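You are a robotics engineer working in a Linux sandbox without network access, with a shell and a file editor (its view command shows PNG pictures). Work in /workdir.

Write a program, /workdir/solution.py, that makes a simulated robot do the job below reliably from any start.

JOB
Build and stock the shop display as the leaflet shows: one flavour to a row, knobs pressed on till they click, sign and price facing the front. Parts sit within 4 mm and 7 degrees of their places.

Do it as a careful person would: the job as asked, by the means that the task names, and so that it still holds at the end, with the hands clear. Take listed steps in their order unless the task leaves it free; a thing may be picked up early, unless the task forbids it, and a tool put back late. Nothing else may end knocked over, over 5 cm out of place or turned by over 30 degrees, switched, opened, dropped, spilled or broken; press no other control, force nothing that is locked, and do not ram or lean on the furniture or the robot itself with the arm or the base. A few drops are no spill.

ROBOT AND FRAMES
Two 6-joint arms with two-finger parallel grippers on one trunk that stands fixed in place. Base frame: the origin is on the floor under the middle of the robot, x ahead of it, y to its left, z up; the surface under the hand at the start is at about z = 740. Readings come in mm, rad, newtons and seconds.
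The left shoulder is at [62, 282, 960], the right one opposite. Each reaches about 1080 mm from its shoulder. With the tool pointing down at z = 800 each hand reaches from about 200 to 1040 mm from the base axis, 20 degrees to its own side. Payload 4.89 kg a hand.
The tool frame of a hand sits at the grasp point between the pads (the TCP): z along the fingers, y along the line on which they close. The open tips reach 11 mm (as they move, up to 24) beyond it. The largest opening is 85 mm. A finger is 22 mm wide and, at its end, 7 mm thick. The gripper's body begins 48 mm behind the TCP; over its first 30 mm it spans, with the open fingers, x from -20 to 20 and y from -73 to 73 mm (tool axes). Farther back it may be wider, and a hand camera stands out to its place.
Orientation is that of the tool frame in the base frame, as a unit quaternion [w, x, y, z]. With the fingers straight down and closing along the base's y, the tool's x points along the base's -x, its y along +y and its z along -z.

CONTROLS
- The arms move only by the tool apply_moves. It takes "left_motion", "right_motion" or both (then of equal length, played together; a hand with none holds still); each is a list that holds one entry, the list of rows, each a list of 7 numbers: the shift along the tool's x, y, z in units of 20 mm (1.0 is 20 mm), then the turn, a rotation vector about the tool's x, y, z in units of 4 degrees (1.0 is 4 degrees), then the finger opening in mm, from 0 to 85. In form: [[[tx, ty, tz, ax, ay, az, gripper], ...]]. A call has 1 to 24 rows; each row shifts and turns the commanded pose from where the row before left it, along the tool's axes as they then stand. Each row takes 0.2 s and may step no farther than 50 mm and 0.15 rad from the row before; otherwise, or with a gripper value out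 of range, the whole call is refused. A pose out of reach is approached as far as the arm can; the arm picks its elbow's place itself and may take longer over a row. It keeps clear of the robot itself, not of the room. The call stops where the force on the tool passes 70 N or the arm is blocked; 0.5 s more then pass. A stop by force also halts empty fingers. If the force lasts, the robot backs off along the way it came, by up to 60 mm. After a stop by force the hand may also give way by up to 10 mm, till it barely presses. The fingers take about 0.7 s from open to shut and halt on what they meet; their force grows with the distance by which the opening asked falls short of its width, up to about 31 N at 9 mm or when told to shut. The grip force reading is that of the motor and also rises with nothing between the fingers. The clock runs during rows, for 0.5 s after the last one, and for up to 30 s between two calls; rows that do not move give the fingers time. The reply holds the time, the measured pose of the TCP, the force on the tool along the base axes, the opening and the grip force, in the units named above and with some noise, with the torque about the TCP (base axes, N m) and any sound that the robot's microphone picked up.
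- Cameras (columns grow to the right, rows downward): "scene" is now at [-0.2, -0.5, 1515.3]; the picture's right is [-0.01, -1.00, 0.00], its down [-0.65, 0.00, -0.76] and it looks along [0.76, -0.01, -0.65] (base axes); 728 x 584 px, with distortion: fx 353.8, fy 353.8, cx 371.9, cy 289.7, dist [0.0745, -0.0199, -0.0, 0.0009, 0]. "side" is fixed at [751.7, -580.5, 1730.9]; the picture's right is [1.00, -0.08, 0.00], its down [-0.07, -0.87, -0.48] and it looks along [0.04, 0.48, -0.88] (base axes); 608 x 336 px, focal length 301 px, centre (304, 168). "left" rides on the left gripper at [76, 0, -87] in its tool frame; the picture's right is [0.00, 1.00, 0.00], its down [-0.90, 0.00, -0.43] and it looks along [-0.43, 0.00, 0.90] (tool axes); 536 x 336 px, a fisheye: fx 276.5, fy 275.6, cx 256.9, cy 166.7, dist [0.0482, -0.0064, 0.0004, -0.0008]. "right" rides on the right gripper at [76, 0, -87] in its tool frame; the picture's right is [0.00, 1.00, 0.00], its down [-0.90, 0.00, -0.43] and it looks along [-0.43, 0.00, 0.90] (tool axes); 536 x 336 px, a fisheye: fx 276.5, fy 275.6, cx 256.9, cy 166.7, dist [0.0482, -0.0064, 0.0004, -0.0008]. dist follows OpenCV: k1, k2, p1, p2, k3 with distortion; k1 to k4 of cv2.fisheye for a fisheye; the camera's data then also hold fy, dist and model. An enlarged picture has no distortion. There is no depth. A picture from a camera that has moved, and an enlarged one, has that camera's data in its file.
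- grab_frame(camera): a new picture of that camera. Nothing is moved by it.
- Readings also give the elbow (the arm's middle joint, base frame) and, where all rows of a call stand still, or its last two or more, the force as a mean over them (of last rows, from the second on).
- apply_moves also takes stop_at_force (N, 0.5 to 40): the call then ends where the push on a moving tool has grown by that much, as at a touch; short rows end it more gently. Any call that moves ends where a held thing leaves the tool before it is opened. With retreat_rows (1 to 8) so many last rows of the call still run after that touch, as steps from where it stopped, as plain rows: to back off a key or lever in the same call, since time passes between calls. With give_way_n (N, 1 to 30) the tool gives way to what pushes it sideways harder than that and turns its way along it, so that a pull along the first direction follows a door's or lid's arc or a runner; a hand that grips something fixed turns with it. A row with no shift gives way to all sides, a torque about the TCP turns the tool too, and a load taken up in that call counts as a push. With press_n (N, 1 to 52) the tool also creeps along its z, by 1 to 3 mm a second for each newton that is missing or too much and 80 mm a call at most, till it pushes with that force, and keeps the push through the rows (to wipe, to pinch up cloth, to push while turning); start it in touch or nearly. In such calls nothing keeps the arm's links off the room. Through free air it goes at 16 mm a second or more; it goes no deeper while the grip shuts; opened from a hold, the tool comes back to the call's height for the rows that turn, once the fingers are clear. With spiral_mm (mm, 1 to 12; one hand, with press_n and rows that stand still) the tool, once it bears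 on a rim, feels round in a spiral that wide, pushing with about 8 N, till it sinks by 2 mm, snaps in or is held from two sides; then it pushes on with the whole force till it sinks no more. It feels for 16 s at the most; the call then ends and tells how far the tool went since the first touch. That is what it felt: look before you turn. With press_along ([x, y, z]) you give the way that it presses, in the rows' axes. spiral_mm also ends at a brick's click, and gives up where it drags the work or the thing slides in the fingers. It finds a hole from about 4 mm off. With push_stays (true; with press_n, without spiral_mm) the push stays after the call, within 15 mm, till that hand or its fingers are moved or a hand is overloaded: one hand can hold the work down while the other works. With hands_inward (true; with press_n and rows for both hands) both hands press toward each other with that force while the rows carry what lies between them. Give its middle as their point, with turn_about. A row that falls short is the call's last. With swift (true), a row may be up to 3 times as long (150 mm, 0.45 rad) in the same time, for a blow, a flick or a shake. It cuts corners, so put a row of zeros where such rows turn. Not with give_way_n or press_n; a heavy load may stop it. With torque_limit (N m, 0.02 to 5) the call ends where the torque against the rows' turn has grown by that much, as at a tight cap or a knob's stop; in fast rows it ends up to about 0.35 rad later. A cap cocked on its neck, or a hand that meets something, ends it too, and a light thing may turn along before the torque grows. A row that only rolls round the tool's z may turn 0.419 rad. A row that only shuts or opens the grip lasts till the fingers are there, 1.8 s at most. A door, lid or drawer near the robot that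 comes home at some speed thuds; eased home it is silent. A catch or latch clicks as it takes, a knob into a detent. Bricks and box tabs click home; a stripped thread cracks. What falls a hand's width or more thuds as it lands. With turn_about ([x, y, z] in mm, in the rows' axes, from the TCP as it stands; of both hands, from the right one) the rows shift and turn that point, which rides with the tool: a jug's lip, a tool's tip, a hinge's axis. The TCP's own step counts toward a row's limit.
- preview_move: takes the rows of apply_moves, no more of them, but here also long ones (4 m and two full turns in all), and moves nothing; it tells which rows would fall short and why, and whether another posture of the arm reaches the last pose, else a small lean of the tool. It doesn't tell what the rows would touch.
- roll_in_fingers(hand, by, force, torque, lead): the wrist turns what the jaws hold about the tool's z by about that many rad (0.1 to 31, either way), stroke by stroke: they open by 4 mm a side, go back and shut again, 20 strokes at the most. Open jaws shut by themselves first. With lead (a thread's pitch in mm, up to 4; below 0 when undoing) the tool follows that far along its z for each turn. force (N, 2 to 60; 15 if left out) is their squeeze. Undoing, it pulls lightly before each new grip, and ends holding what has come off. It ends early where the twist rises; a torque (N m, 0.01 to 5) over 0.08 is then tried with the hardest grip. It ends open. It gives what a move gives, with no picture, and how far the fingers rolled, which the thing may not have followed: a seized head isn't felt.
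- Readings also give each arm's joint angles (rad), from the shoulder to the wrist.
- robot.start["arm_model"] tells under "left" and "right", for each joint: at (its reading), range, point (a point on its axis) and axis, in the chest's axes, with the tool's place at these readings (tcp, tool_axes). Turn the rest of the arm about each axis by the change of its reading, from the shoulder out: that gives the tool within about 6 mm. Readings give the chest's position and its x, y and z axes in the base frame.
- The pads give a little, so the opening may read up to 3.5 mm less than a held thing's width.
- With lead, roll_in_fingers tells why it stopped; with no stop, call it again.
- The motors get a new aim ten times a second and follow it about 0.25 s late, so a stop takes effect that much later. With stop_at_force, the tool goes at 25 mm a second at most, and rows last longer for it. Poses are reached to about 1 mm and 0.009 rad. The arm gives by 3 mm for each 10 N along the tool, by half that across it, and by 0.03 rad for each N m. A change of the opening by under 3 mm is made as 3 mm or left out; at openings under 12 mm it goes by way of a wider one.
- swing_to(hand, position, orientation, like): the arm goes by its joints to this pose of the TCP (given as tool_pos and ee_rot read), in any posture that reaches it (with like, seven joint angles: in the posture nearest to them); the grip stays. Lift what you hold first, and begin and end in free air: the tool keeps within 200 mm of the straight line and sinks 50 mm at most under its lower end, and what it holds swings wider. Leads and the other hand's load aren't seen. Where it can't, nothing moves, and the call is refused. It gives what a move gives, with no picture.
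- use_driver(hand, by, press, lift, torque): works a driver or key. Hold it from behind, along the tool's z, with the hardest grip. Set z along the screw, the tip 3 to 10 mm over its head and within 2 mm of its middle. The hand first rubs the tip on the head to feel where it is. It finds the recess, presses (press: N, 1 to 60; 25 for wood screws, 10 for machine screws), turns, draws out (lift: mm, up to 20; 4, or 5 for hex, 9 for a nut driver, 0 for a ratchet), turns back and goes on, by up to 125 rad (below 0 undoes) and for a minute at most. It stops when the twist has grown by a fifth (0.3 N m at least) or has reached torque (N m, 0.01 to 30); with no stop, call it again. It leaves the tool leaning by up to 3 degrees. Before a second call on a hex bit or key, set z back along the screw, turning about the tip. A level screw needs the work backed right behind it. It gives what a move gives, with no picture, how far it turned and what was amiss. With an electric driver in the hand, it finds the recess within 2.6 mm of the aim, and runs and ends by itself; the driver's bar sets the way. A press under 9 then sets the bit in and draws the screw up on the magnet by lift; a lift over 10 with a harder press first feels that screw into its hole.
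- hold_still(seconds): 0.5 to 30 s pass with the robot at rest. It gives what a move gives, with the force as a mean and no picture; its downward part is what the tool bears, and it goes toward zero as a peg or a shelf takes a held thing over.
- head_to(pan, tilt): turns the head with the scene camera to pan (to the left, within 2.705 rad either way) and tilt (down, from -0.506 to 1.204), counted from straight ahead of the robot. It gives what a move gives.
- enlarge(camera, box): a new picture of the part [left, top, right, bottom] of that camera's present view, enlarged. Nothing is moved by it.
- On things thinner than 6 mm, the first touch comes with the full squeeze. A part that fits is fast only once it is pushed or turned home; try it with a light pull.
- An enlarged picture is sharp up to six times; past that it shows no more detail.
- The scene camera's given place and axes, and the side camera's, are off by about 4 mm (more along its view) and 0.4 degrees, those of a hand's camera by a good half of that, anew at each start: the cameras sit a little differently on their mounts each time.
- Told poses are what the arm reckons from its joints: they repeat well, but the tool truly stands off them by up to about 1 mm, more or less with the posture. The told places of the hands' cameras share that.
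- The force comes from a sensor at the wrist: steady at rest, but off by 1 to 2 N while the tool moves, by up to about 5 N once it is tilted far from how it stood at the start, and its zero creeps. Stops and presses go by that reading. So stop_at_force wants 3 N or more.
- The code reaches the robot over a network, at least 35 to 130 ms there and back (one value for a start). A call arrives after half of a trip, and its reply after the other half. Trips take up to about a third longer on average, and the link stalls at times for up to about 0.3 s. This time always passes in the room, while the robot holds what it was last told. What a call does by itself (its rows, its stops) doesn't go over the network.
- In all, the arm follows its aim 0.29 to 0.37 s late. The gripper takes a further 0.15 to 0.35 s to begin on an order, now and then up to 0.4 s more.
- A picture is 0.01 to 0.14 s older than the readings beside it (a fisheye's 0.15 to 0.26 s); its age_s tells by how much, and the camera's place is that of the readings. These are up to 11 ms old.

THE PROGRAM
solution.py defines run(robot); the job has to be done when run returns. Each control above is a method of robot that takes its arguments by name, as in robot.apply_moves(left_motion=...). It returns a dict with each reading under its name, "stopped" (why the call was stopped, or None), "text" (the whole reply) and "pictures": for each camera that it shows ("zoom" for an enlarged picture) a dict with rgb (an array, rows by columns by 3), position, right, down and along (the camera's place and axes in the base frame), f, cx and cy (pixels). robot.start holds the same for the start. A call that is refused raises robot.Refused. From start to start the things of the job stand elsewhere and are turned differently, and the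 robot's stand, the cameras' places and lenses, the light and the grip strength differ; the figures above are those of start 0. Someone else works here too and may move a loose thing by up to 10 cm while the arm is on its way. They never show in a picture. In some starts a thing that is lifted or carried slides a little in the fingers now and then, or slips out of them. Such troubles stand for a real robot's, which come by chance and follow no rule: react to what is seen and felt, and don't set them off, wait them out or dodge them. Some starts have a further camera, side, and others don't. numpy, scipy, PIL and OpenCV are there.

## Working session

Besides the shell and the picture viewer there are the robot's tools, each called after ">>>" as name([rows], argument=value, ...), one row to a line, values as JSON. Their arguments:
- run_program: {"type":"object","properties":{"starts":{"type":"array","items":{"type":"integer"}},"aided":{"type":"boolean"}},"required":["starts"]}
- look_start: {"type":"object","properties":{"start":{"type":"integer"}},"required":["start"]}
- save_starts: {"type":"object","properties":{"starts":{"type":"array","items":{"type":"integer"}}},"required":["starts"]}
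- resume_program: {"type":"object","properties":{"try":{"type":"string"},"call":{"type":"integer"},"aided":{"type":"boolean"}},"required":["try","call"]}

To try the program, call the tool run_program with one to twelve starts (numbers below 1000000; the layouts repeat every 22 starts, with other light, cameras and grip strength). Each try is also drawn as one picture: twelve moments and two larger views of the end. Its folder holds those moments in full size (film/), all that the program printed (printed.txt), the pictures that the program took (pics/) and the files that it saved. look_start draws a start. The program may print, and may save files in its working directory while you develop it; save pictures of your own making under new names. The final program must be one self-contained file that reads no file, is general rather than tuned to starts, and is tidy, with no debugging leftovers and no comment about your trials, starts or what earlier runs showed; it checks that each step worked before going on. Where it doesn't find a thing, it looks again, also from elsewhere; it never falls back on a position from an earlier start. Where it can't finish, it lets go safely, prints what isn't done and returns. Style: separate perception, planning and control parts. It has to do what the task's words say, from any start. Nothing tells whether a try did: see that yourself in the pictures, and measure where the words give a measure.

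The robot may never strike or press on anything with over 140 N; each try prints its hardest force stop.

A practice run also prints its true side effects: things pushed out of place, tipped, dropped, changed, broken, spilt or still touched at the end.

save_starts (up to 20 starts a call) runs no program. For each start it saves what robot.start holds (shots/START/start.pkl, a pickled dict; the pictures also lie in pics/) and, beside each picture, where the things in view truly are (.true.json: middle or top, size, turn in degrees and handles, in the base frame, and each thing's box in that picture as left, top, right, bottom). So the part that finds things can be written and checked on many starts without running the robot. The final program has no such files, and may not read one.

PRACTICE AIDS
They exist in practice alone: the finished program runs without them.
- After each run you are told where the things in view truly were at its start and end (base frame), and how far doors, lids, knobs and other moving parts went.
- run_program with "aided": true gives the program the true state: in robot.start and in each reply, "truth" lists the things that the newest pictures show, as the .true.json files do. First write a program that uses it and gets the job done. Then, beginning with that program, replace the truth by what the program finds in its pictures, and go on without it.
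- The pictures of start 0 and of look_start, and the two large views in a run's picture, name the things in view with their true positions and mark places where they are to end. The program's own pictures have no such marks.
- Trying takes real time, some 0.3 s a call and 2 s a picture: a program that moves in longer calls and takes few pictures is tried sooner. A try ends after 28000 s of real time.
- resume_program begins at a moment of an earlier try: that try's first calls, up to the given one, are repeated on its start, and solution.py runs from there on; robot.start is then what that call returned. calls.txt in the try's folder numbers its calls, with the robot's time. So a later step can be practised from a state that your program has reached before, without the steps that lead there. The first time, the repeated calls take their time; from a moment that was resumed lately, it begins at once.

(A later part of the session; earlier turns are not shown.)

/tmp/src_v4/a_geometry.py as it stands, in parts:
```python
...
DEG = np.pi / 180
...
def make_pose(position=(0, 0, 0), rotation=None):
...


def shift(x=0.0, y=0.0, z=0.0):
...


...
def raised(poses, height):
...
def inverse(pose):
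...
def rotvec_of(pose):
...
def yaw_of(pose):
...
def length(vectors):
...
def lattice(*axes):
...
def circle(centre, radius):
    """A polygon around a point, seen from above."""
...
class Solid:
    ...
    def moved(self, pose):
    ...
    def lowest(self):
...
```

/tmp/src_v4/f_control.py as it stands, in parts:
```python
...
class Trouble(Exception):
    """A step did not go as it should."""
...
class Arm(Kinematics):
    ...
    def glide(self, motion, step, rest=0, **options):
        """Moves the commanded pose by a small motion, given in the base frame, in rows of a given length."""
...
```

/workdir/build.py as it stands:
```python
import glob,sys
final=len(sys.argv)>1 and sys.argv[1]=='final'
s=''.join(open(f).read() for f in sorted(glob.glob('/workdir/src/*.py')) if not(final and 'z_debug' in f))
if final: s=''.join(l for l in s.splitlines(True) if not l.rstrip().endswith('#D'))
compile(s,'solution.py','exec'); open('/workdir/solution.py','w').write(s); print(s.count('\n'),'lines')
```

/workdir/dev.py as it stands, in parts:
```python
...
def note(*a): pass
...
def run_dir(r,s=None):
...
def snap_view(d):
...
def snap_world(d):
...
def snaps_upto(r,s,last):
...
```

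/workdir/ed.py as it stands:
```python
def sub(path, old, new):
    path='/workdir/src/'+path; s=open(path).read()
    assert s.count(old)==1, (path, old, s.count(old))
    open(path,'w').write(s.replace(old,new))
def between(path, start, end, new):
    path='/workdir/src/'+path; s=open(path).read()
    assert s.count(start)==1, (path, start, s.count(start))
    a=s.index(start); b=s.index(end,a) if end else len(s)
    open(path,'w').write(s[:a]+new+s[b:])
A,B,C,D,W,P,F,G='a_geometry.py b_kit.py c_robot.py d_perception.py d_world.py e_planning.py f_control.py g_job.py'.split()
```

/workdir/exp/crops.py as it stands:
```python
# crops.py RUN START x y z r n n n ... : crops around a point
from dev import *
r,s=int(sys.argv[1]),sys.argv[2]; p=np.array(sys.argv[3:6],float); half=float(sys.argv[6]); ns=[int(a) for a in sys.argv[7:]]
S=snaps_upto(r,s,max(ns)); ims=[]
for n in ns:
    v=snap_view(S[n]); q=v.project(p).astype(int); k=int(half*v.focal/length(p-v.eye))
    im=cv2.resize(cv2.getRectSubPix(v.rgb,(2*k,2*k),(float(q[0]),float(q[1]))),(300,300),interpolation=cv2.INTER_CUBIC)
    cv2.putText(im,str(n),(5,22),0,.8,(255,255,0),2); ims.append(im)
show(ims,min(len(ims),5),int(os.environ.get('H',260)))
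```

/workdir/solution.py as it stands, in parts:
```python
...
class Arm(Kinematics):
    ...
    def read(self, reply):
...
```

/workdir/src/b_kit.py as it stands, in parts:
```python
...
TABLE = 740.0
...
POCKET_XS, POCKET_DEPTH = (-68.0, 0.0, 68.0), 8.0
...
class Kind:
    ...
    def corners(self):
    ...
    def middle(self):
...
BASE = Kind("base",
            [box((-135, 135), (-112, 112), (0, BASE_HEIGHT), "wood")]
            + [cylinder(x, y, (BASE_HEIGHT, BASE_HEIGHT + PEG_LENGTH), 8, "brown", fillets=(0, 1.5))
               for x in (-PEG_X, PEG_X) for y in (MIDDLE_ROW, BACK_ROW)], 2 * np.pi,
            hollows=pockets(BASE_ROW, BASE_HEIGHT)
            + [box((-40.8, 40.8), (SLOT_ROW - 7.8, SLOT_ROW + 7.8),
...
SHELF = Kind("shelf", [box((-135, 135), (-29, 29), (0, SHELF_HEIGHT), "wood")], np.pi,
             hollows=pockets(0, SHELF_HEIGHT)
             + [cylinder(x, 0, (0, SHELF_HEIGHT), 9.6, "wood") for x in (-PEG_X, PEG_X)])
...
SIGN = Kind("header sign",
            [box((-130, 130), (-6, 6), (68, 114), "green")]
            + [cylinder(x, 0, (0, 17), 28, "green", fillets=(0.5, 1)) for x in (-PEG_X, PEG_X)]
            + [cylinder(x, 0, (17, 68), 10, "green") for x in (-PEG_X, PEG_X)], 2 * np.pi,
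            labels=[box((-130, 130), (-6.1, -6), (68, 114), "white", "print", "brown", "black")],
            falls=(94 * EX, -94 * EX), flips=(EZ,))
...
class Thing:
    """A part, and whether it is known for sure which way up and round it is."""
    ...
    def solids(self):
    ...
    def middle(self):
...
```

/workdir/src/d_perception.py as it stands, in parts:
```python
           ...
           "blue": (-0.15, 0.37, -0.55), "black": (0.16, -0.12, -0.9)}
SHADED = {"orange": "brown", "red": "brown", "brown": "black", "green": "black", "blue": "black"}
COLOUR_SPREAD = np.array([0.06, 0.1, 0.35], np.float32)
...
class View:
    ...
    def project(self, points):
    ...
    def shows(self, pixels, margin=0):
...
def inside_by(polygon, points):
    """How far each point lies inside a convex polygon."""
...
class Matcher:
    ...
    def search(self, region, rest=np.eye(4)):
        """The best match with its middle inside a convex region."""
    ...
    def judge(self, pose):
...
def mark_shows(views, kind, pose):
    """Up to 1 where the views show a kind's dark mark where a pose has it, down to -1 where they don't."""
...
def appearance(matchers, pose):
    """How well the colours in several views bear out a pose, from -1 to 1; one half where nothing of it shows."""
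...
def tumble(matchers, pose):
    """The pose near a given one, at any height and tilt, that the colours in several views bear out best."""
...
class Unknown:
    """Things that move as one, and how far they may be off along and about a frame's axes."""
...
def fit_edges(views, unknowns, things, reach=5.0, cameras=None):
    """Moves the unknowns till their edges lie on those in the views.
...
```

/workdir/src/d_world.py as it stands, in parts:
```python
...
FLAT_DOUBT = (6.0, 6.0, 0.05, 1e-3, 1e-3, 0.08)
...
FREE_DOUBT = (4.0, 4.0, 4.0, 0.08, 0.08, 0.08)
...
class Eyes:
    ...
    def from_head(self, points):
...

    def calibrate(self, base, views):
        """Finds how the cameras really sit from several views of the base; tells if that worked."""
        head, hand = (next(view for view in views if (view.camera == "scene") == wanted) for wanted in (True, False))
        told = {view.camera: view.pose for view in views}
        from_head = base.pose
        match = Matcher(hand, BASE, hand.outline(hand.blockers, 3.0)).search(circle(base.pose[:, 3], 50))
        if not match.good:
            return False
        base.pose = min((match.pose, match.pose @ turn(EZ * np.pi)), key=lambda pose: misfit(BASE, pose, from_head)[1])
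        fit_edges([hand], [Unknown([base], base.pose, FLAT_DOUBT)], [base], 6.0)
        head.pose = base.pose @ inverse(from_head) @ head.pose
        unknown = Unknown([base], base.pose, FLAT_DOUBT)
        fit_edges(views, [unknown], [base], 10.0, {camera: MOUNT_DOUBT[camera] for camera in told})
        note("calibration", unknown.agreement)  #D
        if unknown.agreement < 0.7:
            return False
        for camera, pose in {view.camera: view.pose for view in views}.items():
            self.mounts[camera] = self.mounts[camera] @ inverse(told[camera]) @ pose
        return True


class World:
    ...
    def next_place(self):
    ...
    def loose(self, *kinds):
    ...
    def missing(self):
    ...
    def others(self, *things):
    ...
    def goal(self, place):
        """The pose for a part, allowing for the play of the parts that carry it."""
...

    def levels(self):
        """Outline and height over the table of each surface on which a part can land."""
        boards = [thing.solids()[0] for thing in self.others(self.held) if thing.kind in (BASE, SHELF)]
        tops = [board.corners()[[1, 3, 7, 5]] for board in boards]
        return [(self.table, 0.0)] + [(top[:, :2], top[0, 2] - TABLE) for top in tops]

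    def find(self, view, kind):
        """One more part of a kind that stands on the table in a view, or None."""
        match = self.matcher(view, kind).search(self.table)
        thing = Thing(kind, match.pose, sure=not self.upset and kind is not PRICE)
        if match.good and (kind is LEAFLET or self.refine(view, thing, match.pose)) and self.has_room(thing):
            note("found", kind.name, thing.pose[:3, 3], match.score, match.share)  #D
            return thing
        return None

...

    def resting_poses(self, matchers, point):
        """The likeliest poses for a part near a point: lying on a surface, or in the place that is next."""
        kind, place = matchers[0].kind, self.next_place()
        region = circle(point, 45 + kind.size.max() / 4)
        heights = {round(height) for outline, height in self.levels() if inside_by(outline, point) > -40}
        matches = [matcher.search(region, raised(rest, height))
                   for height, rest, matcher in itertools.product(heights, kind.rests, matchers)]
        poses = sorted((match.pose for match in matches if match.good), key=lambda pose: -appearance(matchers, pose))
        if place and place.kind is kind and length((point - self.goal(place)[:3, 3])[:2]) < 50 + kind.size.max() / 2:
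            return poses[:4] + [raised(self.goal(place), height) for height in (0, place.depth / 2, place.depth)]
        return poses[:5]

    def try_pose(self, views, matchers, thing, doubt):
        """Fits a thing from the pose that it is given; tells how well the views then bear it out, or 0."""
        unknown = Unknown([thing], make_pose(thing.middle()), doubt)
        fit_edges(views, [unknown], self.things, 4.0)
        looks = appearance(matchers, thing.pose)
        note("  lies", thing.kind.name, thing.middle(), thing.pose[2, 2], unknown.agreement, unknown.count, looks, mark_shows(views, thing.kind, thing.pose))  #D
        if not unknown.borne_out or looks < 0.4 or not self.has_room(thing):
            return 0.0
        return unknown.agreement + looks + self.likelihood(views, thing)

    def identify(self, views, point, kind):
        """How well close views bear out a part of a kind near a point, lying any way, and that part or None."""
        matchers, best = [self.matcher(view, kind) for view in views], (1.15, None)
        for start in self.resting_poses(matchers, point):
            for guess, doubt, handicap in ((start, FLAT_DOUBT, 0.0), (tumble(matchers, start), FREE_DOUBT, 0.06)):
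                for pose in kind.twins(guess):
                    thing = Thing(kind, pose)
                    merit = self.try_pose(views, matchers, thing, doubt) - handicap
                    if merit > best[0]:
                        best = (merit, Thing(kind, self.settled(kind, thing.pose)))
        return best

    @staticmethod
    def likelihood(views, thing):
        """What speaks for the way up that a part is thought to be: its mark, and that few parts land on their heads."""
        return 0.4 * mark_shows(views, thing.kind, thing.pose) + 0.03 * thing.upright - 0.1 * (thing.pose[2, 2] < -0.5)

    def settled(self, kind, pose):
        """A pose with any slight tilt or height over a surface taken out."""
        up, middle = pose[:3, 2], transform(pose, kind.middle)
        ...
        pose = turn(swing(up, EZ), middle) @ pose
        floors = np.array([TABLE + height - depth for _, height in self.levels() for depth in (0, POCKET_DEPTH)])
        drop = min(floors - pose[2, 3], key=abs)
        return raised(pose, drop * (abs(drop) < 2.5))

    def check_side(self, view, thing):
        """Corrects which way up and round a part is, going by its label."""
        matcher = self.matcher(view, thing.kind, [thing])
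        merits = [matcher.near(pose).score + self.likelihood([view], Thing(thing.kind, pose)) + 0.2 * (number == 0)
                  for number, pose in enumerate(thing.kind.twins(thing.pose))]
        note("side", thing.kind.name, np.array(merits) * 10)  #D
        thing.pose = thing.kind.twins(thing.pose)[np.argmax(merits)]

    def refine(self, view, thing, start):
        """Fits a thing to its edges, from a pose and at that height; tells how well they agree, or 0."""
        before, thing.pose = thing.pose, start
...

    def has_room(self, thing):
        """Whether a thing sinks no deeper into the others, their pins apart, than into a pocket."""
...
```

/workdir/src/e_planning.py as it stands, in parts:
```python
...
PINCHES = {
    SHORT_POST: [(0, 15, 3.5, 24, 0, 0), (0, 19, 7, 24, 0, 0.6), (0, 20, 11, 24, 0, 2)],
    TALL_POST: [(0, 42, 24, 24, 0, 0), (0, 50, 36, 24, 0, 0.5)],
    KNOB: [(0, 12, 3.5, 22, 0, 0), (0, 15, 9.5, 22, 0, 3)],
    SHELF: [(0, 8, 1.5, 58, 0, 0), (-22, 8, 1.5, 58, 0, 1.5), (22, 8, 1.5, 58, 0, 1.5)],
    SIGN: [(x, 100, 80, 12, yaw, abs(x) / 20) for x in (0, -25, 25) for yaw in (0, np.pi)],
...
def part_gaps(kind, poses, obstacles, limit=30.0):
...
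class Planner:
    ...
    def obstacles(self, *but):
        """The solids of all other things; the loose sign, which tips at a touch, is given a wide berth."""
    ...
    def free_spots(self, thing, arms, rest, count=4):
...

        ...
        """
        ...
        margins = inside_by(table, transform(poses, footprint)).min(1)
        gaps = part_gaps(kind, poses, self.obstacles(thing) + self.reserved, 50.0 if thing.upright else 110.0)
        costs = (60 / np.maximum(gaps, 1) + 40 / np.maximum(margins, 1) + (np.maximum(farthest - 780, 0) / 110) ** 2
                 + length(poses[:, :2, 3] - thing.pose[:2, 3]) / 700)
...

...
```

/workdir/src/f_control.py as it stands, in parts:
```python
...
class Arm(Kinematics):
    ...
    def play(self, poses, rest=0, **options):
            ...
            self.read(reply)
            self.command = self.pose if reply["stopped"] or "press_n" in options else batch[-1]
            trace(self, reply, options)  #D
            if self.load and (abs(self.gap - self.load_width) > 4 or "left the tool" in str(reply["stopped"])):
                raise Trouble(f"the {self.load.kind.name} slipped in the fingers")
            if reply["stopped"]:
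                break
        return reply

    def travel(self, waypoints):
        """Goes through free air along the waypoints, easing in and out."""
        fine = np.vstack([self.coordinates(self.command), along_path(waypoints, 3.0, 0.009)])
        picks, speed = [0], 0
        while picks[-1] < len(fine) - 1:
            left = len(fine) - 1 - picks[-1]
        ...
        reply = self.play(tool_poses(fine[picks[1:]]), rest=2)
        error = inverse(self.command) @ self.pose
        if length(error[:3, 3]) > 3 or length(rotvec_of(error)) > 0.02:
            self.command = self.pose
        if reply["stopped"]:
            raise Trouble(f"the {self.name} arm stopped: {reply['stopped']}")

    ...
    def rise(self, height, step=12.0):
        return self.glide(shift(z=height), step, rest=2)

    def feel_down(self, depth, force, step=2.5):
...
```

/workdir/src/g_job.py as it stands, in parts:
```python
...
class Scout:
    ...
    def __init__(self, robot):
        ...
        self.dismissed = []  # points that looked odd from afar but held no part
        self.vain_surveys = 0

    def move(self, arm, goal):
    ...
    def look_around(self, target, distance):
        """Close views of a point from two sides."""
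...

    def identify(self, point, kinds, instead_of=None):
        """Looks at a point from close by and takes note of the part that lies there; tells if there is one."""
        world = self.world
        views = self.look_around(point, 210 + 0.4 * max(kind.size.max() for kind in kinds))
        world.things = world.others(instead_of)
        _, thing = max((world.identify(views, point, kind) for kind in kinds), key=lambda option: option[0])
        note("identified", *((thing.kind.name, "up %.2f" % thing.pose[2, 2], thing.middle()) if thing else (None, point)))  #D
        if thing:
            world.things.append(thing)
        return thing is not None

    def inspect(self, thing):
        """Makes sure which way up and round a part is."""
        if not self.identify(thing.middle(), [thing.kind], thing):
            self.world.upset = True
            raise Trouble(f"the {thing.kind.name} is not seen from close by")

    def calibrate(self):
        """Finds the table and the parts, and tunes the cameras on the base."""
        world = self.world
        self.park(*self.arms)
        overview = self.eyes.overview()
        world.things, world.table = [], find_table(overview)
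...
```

```bash
cd /workdir && cat > /tmp/e4.py <<'E'
from ed import *
sub(F,'''            self.command = self.pose if reply["stopped"] or "press_n" in options else batch[-1]
''','''            self.command = self.pose if reply["stopped"] or "press_n" in options else batch[-1]
''')
sub(F,'''            if reply["stopped"]:
                break
        return reply

    def travel''','''            if reply["stopped"]:
                break
        error = inverse(self.command) @ self.pose
        if rest > 1 and length(self.force) < 6 and (length(error[:3, 3]) > 3 or length(rotvec_of(error)) > 0.02):
            note("adrift", error[:3, 3], rotvec_of(error) / DEG)  #D
            self.command = self.pose  # at rest in free air the hand is where the robot's own aim is
        return reply

    def travel''')
sub(F,'''        error = inverse(self.command) @ self.pose
        if length(error[:3, 3]) > 3 or length(rotvec_of(error)) > 0.02:
            self.command = self.pose
        if reply["stopped"]:''','''        if reply["stopped"]:''')
sub(F,'''        return self.glide(shift(z=height), step, rest=2)
''','''        level = self.command[2, 3] + height
        for _ in range(2):
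            if abs(level - self.command[2, 3]) > 3:
                self.glide(shift(z=level - self.command[2, 3]), step, rest=2)
''')
sub(D,'''SHADED = {"orange"''','''SHADED = {"white": "table", "orange"''')
between(W,'    def check_side(','    def refine(','''    def check_side(self, view, thing):
        """Corrects which way round a part is by its label's colours, and which way up by its mark."""
        matcher = self.matcher(view, thing.kind, [thing])
        twins = [Thing(thing.kind, pose) for pose in thing.kind.twins(thing.pose)]
        scores = [matcher.near(twin.pose).score for twin in twins]
        likely = [twin for twin, score in zip(twins, scores) if score > max(scores) - 0.2]
        note("side", thing.kind.name, np.array(scores) * 10, np.array([self.likelihood([view], twin) for twin in twins]) * 10)  #D
        thing.pose = max(likely, key=lambda twin: self.likelihood([view], twin)).pose

''')
between(W,'    def try_pose(','    @staticmethod','''    def try_pose(self, views, matchers, thing, doubt):
        """Fits a thing from the pose that it is given; tells how well the views then bear it out, or 0."""
        unknown = Unknown([thing], make_pose(thing.middle()), doubt)
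        fit_edges(views, [unknown], self.things, 4.0)
        looks = appearance(matchers, thing.pose)
        note("  lies", thing.kind.name, thing.middle(), thing.pose[2, 2], unknown.agreement, unknown.count, looks, mark_shows(views, thing.kind, thing.pose))  #D
        if not unknown.borne_out or looks < 0.35 or not self.has_room(thing):
            return 0.0
        return unknown.agreement + looks + self.likelihood(views, thing)

    def identify(self, views, head_view, point, kind, hints=()):
        """How well the views bear out a part of a kind near a point, lying any way, and that part or None."""
        matchers, best = [self.matcher(view, kind) for view in (*views, head_view)], (1.15, None)
        for start in self.resting_poses(matchers, point) + list(hints):
            for guess, doubt, handicap in ((start, FLAT_DOUBT, 0.0), (tumble(matchers, start), FREE_DOUBT, 0.14)):
                for pose in kind.twins(guess):
                    thing = Thing(kind, pose)
                    merit = self.try_pose(views, matchers, thing, doubt) - handicap
                    if merit > best[0]:
                        best = (merit, Thing(kind, self.settled(kind, thing.pose)))
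        return best

''')
between(G,'    def identify(self, point, kinds','    def calibrate(','''    def identify(self, point, kinds, instead_of=None):
        """Looks at a point from close by and takes note of the part that lies there; tells if there is one."""
        world, size = self.world, max(kind.size.max() for kind in kinds)
        head_view = self.eyes.from_head(point + (60 + size / 2) * lattice((-1, 1), (-1, 1), (0, 0.5)))
        views = self.look_around(point, 210 + 0.4 * size)
        world.things, hints = world.others(instead_of), [instead_of.pose] if instead_of else []
        _, thing = max((world.identify(views, head_view, point, kind, hints) for kind in kinds), key=lambda option: option[0])
        note("identified", *((thing.kind.name, "up %.2f" % thing.pose[2, 2], thing.middle()) if thing else (None, point)))  #D
        if thing:
            world.things.append(thing)
        return thing is not None

    def inspect(self, thing):
        """Makes sure which way up and round a part is; one that turns up at the same spot again is taken as it seems."""
        if any(length(thing.middle() - point) < 10 for point in self.puzzling):
            thing.sure = True
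        elif not self.identify(thing.middle(), [thing.kind], thing):
            self.world.upset = True
            self.puzzling.append(thing.middle())
            raise Trouble(f"the {thing.kind.name} is not seen from close by")

''')
sub(G,'''        self.vain_surveys = 0
''','''        self.puzzling = []  # points where a part seemed to be but a close look didn't bear it out
        self.vain_surveys = 0
''')
sub(P,'''        gaps = part_gaps(kind, poses, self.obstacles(thing) + self.reserved, 50.0 if thing.upright else 110.0)
''','''        obstacles, limit = self.obstacles(thing) + self.reserved, 50.0 if thing.upright else 110.0
        heights = (0, -70) if kind is SIGN else (0, 70)  # nothing is to end up under the sign's plate
        gaps = np.min([part_gaps(kind, raised(poses, height), obstacles, limit) for height in heights], 0)
''')
E
python3 /tmp/e4.py && cat > exp/reid.py <<'E'
# reid.py RUN START [tmax] [tmin]: repeat each identification of a try with the present code
from dev import *
import dev,re
np.set_printoptions(precision=0,suppress=True)
if os.environ.get('V'): dev.note=lambda *a: print('   ',*[round(float(x),2) if isinstance(x,float) else x for x in a])
r,s=int(sys.argv[1]),sys.argv[2]; tmax=float(sys.argv[3]) if len(sys.argv)>3 else 1e9; tmin=float(sys.argv[4]) if len(sys.argv)>4 else 0
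ev=[]; pics=[]; sc=[]
for l in open(run_dir(r,s)+'/log.txt'):
    if m:=re.match(r'(\d+) pic (\d+) (left|right|scene)',l): (sc if m[3]=='scene' else pics).append(int(m[2]))
    if (m:=re.match(r'(\d+) identified (.*?)( up \S+)? \[(.*)\]',l)) and tmin<=float(m[1])<=tmax: ev.append((m[1],pics[-2:],sc[-3:],m[2],m[3],np.array(m[4].split(),float)))
S=snaps_upto(r,s,ev[-1][1][-1]); seen=[]; same=0; T0=time.time()
for t,ns,hs,name,up,p in ev:
    if any(n==name and u==up and length(p-q)<12 for n,u,q in seen): continue
    seen.append((name,up,p)); V=[snap_view(S[n]) for n in ns]; W=snap_world(S[ns[-1]])
    H=[snap_view(S[n]) for n in hs[::-1]]; H=next((h for h in H if h.shows(h.project(p),30)),H[0])
    near=[x for x in W.loose(*PINCHES) if length(x.middle()-p)<25 and (name=='None' or x.kind.name==name)]
    W.things=W.others(*near[:1]); kinds=[near[0].kind] if near else [k for k in W.missing() if k in PINCHES]
    if not kinds: continue
    m,x=max((W.identify(V,H,p,k,[q.pose for q in near[:1]]) for k in kinds),key=lambda o:o[0])
    if os.environ.get('A') or not((x is None and name=='None') or (x and x.kind.name==name and abs(x.pose[2,2]-float(up[4:]))<.1 and length(x.middle()-p)<4)):
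        print(t,ns,'was',name,up,p,'now',x and '%s up %.2f %s yaw %.0f merit %.2f'%(x.kind.name,x.pose[2,2],x.middle(),yaw_of(x.pose)/DEG,m),flush=True)
    else: same+=1
print('same',same,'of',len(seen),'%.0fs'%(time.time()-T0))
E
(for s in 202 203 204 205 206 209 210 211; do A=1 python3 exp/reid.py 22 $s | grep -v same; done > /tmp/o1 2>&1 & (A=1 python3 exp/reid.py 22 207 600; python3 exp/reid.py 21 8; python3 exp/reid.py 21 2 1400;  python3 exp/reid.py 21 4 1200 ) > /tmp/o2 2>&1; wait); cat /tmp/o1 /tmp/o2
```

```text
84 [31, 33] was price block  up 0.99 [624. 112. 756.] now price block up 1.00 [622. 113. 756.] yaw -116 merit 1.89
65 [22, 24] was price block  up 1.00 [ 660. -159.  756.] now price block up 1.00 [ 660. -159.  756.] yaw -168 merit 1.66
74 [25, 28] was short post  up 1.00 [1075. -279.  764.] now short post up 1.00 [1075. -279.  764.] yaw -0 merit 1.75
90 [31, 33] was price block  up 1.00 [690. 134. 756.] now price block up 1.00 [690. 134. 756.] yaw 72 merit 1.87
64 [22, 24] was price block  up 0.99 [ 671. -125.  757.] now price block up 1.00 [ 670. -125.  756.] yaw 120 merit 1.76
69 [23, 25] was price block  up 1.00 [716.  88. 756.] now price block up 1.00 [716.  88. 756.] yaw -90 merit 1.84
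71 [23, 25] was price block  up 1.00 [692.  36. 760.] now price block up 1.00 [693.  37. 756.] yaw -31 merit 1.50
648 [339, 341] was red tub  up 1.00 [910. 147. 766.] now red tub up 1.00 [910. 147. 766.] yaw 0 merit 1.53
63 [20, 22] was price block  up 1.00 [662. -48. 756.] now price block up 1.00 [663. -48. 756.] yaw 133 merit 1.67
69 [21, 23] was price block  up 1.00 [772. 211. 756.] now price block up 1.00 [772. 211. 756.] yaw 165 merit 1.67
70 [26, 28] was short post  up 1.00 [1000. -545.  764.] now short post up 1.00 [1000. -545.  764.] yaw -0 merit 1.71
80 [30, 32] was price block  up 1.00 [663. -90. 756.] now price block up 1.00 [663. -90. 756.] yaw -14 merit 1.75
504 [278, 280] was header sign  up -0.07 [ 926. -405.  751.] now header sign up -0.07 [ 926. -405.  751.] yaw -86 merit 1.73
546 [302, 304] was header sign  up -0.07 [ 700. -408.  751.] now header sign up -0.07 [ 700. -408.  751.] yaw -90 merit 1.74
588 [325, 327] was None None [ 791. -407.  797.] now header sign up 1.00 [ 796. -407.  797.] yaw -82 merit 1.36
same 0 of 5 14s
203 [83, 85] was knob  up -0.17 [ 686. -134.  751.] now None
430 [185, 187] was knob  up 1.00 [ 674. -104.  754.] now None
785 [358, 360] was short post  up 1.00 [801. 133. 764.] now None
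1297 [588, 590] was knob  up 1.00 [767.   8. 800.] now knob up 0.18 [767.   8. 803.] yaw 85 merit 1.68
same 7 of 12 24s
67 [22, 24] was price block  up 1.00 [ 678. -134.  760.] now price block up 1.00 [ 678. -134.  756.] yaw -86 merit 1.56
138 [58, 60] was knob  up 1.00 [ 728. -367.  754.] now knob up 1.00 [ 728. -367.  750.] yaw 0 merit 1.72
478 [231, 233] was short post  up -0.01 [ 855. -331.  753.] now None
564 [271, 273] was short post  up 0.01 [ 660. -679.  753.] now None
610 [293, 295] was short post  up 1.00 [ 672. -679.  764.] now None
1090 [555, 557] was None None [1007.  210.  754.] now red tub up -1.00 [997. 207. 766.] yaw 0 merit 1.37
1328 [650, 653] was None None [1003.  185.  754.] now red tub up -1.00 [997. 207. 766.] yaw 0 merit 1.34
same 10 of 17 29s
508 [247, 249] was None None [ 742. -147.  794.] now shelf up 1.00 [747. -12. 792.] yaw -90 merit 1.62
651 [299, 301] was None None [634. -30. 770.] now shelf up 1.00 [746. -12. 792.] yaw -90 merit 1.42
973 [442, 444] was None None [776. 132. 762.] now shelf up 1.00 [746. -13. 792.] yaw -90 merit 1.49
1143 [507, 509] was None None [ 799. -159.  754.] now shelf up 1.00 [746. -15. 815.] yaw -92 merit 1.53
1158 [512, 514] was None None [791. 126. 770.] now shelf up 1.00 [745. -15. 815.] yaw -92 merit 1.53
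same 10 of 15 17s
```

```bash
cd /workdir && H=250 python3 exp/crops.py 21 8 767 8 802 35 588 590; V=1 python3 exp/reid.py 21 8 1298 1290 | sort -u | head -24
```

```text
      lies knob [764.   7. 809.] 0.0 0.53 253 0.9 0.0
      lies knob [764.   8. 809.] -0.0 0.71 208 0.88 0.0
      lies knob [765.   7. 802.] 0.1 0.61 218 0.94 0.0
      lies knob [765.   7. 802.] 0.27 0.68 206 0.91 0.0
      lies knob [765.   7. 809.] -0.0 0.63 246 0.91 0.0
      lies knob [765.   8. 801.] 0.14 0.63 162 0.91 0.0
      lies knob [765.   8. 809.] 0.0 0.67 208 0.91 0.0
      lies knob [765.   9. 809.] -0.0 0.49 249 0.92 0.0
      lies knob [766.   9. 809.] 0.0 0.61 249 0.89 -0.04
      lies knob [767.   7. 802.] -0.18 0.74 240 0.94 -0.33
      lies knob [767.   8. 803.] 0.18 0.87 173 0.94 0.0
      lies knob [767.  10. 800.] 0.27 0.78 174 0.87 0.0
      lies knob [771.   5. 764.] -0.99 0.0 0 0.9 -1.0
      lies knob [771.   5. 764.] 0.99 0.0 0 0.87 0.0
      lies knob [775.  50. 801.] -0.99 0.1 209 0.5 0.0
      lies knob [778.  48. 806.] -1.0 0.07 253 0.5 -0.24
      lies knob [780.  49. 805.] 1.0 0.13 157 0.5 0.0
      lies knob [781.  48. 802.] -0.99 0.1 164 0.5 -0.5
      lies knob [781.  49. 806.] 0.98 0.16 112 0.5 0.0
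      lies knob [781.  50. 803.] 1.0 0.11 144 0.5 0.0
      lies knob [781.  52. 819.] -1.0 0.15 244 0.5 -0.96
      lies knob [782.  53. 819.] 1.0 0.12 187 0.5 0.0
      lies knob [783.  52. 813.] -1.0 0.13 245 0.5 -0.96
      lies knob [784.  53. 808.] -1.0 0.18 245 0.5 -0.92
```

View /workdir/pics/m.png

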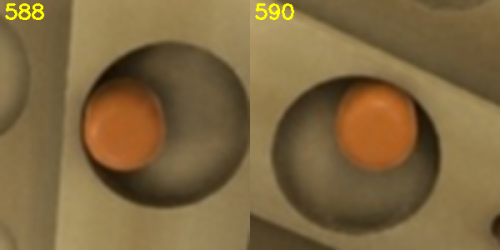

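```bash
cd /workdir && cat > /tmp/e5.py <<'E'
from ed import *
between(W,'    def levels(self):','    def find(self','''    def levels(self):
        """Outline and height over the table of each surface on which a part can land."""
        levels = [(self.table, 0.0)]
        for board in self.others(self.held):
            if board.kind in (BASE, SHELF):
                top = board.solids()[0].corners()[[1, 3, 7, 5]]
                floors = [hollow.moved(board.pose) for hollow in board.kind.hollows[:len(POCKET_XS)]]
                levels += [(top[:, :2], top[0, 2] - TABLE)]
                levels += [(circle(floor.pose[:, 3], floor.half[0]), floor.lowest() - TABLE) for floor in floors]
        return levels

''')
between(W,'    def resting_poses(','    def try_pose(','''    def resting_poses(self, matchers, point):
        """The likeliest poses for a part near a point: resting on a surface, or in the place that is next."""
        kind, place = matchers[0].kind, self.next_place()
        region, levels = circle(point, 45 + kind.size.max() / 4), self.levels()
        heights = {round(height) for outline, height in levels if inside_by(outline, point) > -40}
        options = []
        for rest in kind.rests:
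            matches = [matcher.search(region, raised(rest, height)) for height in heights for matcher in matchers]
            rated = [(appearance(matchers, match.pose), match.pose) for match in matches if match.good]
            options += sorted(rated, key=lambda option: -option[0])[:2 + (len(heights) > 2)]
        poses = [pose for looks, pose in options if looks > max(option[0] for option in options) - 0.3]
        if place and place.kind is kind and length((point - self.goal(place)[:3, 3])[:2]) < 50 + kind.size.max() / 2:
            poses += [raised(self.goal(place), height) for height in (0, place.depth / 2, place.depth)]
        return poses

''')
sub(W,'''        matchers, best = [self.matcher(view, kind) for view in (*views, head_view)], (1.15, None)
        for start in self.resting_poses(matchers, point) + list(hints):
''','''        matchers, from_head = [self.matcher(view, kind) for view in views], self.matcher(head_view, kind)
        starts, best = self.resting_poses(matchers, point) + list(hints), (1.15, None)
        if any(from_head.judge(pose).good for start in starts for pose in kind.twins(start)):
            matchers.append(from_head)
        for start in starts:
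''')
sub(W,'''        floors = np.array([TABLE + height - depth for _, height in self.levels() for depth in (0, POCKET_DEPTH)])
        drop = min(floors - pose[2, 3], key=abs)''','''        drop = min((TABLE + height - pose[2, 3] for _, height in self.levels()), key=abs)''')
E
python3 /tmp/e5.py;  (for s in 202 203 204 205 206 209 210 211; do A=1 python3 exp/reid.py 22 $s | grep -v same; done > /tmp/o1 2>&1 & (A=1 python3 exp/reid.py 22 207 600; python3 exp/reid.py 21 8; python3 exp/reid.py 21 2 1400;  python3 exp/reid.py 21 4 1200;  python3 exp/reid.py 21 6 900 ) > /tmp/o2 2>&1; wait); cat /tmp/o1 /tmp/o2 | sed 's/was.*now//'
```

```text
84 [31, 33]  price block up 1.00 [622. 113. 756.] yaw -116 merit 1.89
65 [22, 24]  price block up 1.00 [ 660. -159.  756.] yaw -168 merit 1.66
74 [25, 28]  short post up 1.00 [1075. -279.  764.] yaw -0 merit 1.75
90 [31, 33]  price block up 1.00 [690. 134. 756.] yaw 72 merit 1.86
64 [22, 24]  price block up 1.00 [ 670. -125.  756.] yaw 120 merit 1.76
69 [23, 25]  price block up 1.00 [716.  88. 756.] yaw -90 merit 1.84
71 [23, 25]  price block up 1.00 [693.  37. 756.] yaw -31 merit 1.50
648 [339, 341]  red tub up 1.00 [910. 147. 766.] yaw 0 merit 1.53
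63 [20, 22]  price block up 1.00 [663. -48. 756.] yaw 133 merit 1.67
69 [21, 23]  price block up 1.00 [772. 211. 756.] yaw 165 merit 1.67
70 [26, 28]  short post up 1.00 [1000. -545.  764.] yaw -0 merit 1.72
80 [30, 32]  price block up 1.00 [663. -90. 756.] yaw -14 merit 1.75
504 [278, 280]  header sign up -0.07 [ 926. -405.  751.] yaw -86 merit 1.73
546 [302, 304]  header sign up -0.07 [ 700. -408.  751.] yaw -90 merit 1.74
588 [325, 327]  header sign up 1.00 [ 796. -407.  797.] yaw -82 merit 1.23
same 0 of 5 11s
430 [185, 187]  knob up -1.00 [ 674. -104.  750.] yaw -0 merit 1.80
same 10 of 12 24s
67 [22, 24]  price block up 1.00 [ 678. -134.  756.] yaw -86 merit 1.83
138 [58, 60]  knob up 1.00 [ 728. -367.  750.] yaw 0 merit 1.73
1090 [555, 557]  red tub up -1.00 [997. 207. 766.] yaw 0 merit 1.37
1328 [650, 653]  red tub up -1.00 [997. 207. 766.] yaw 0 merit 1.34
same 13 of 17 25s
508 [247, 249]  shelf up 1.00 [747. -12. 792.] yaw -90 merit 1.68
651 [299, 301]  shelf up 1.00 [746. -12. 792.] yaw -90 merit 1.50
973 [442, 444]  shelf up 1.00 [746. -13. 792.] yaw -90 merit 1.47
1143 [507, 509]  shelf up 1.00 [746. -15. 815.] yaw -92 merit 1.52
1158 [512, 514]  shelf up 1.00 [745. -15. 815.] yaw -92 merit 1.52
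same 10 of 15 15s
189 [76, 78]  price block up -0.00 [752. 242. 780.] yaw -171 merit 1.66
201 [80, 82]  price block up -0.03 [752. 243. 780.] yaw 80 merit 1.59
259 [102, 104]  price block up -0.00 [752. 242. 780.] yaw -178 merit 1.82
288 [112, 114]  price block up 0.00 [753. 242. 780.] yaw 2 merit 1.78
702 [300, 302]  price block up 0.00 [753. 242. 780.] yaw 16 merit 1.62
887 [371, 373]  price block up 0.00 [752. 242. 780.] yaw 13 merit 1.71
same 6 of 12 22s
```

```bash
cd /workdir && python3 build.py && wc -l src/*.py solution.py && python3 -c "import ast;ast.parse(open('solution.py').read())" && ls runs | tail -3
```

```text
2628 lines
   230 src/a_geometry.py
   197 src/b_kit.py
   118 src/c_robot.py
   510 src/d_perception.py
   404 src/d_world.py
   467 src/e_planning.py
   123 src/f_control.py
   514 src/g_job.py
    65 src/z_debug.py
  2628 solution.py
  5256 total
022_start209
022_start210
022_start211
```

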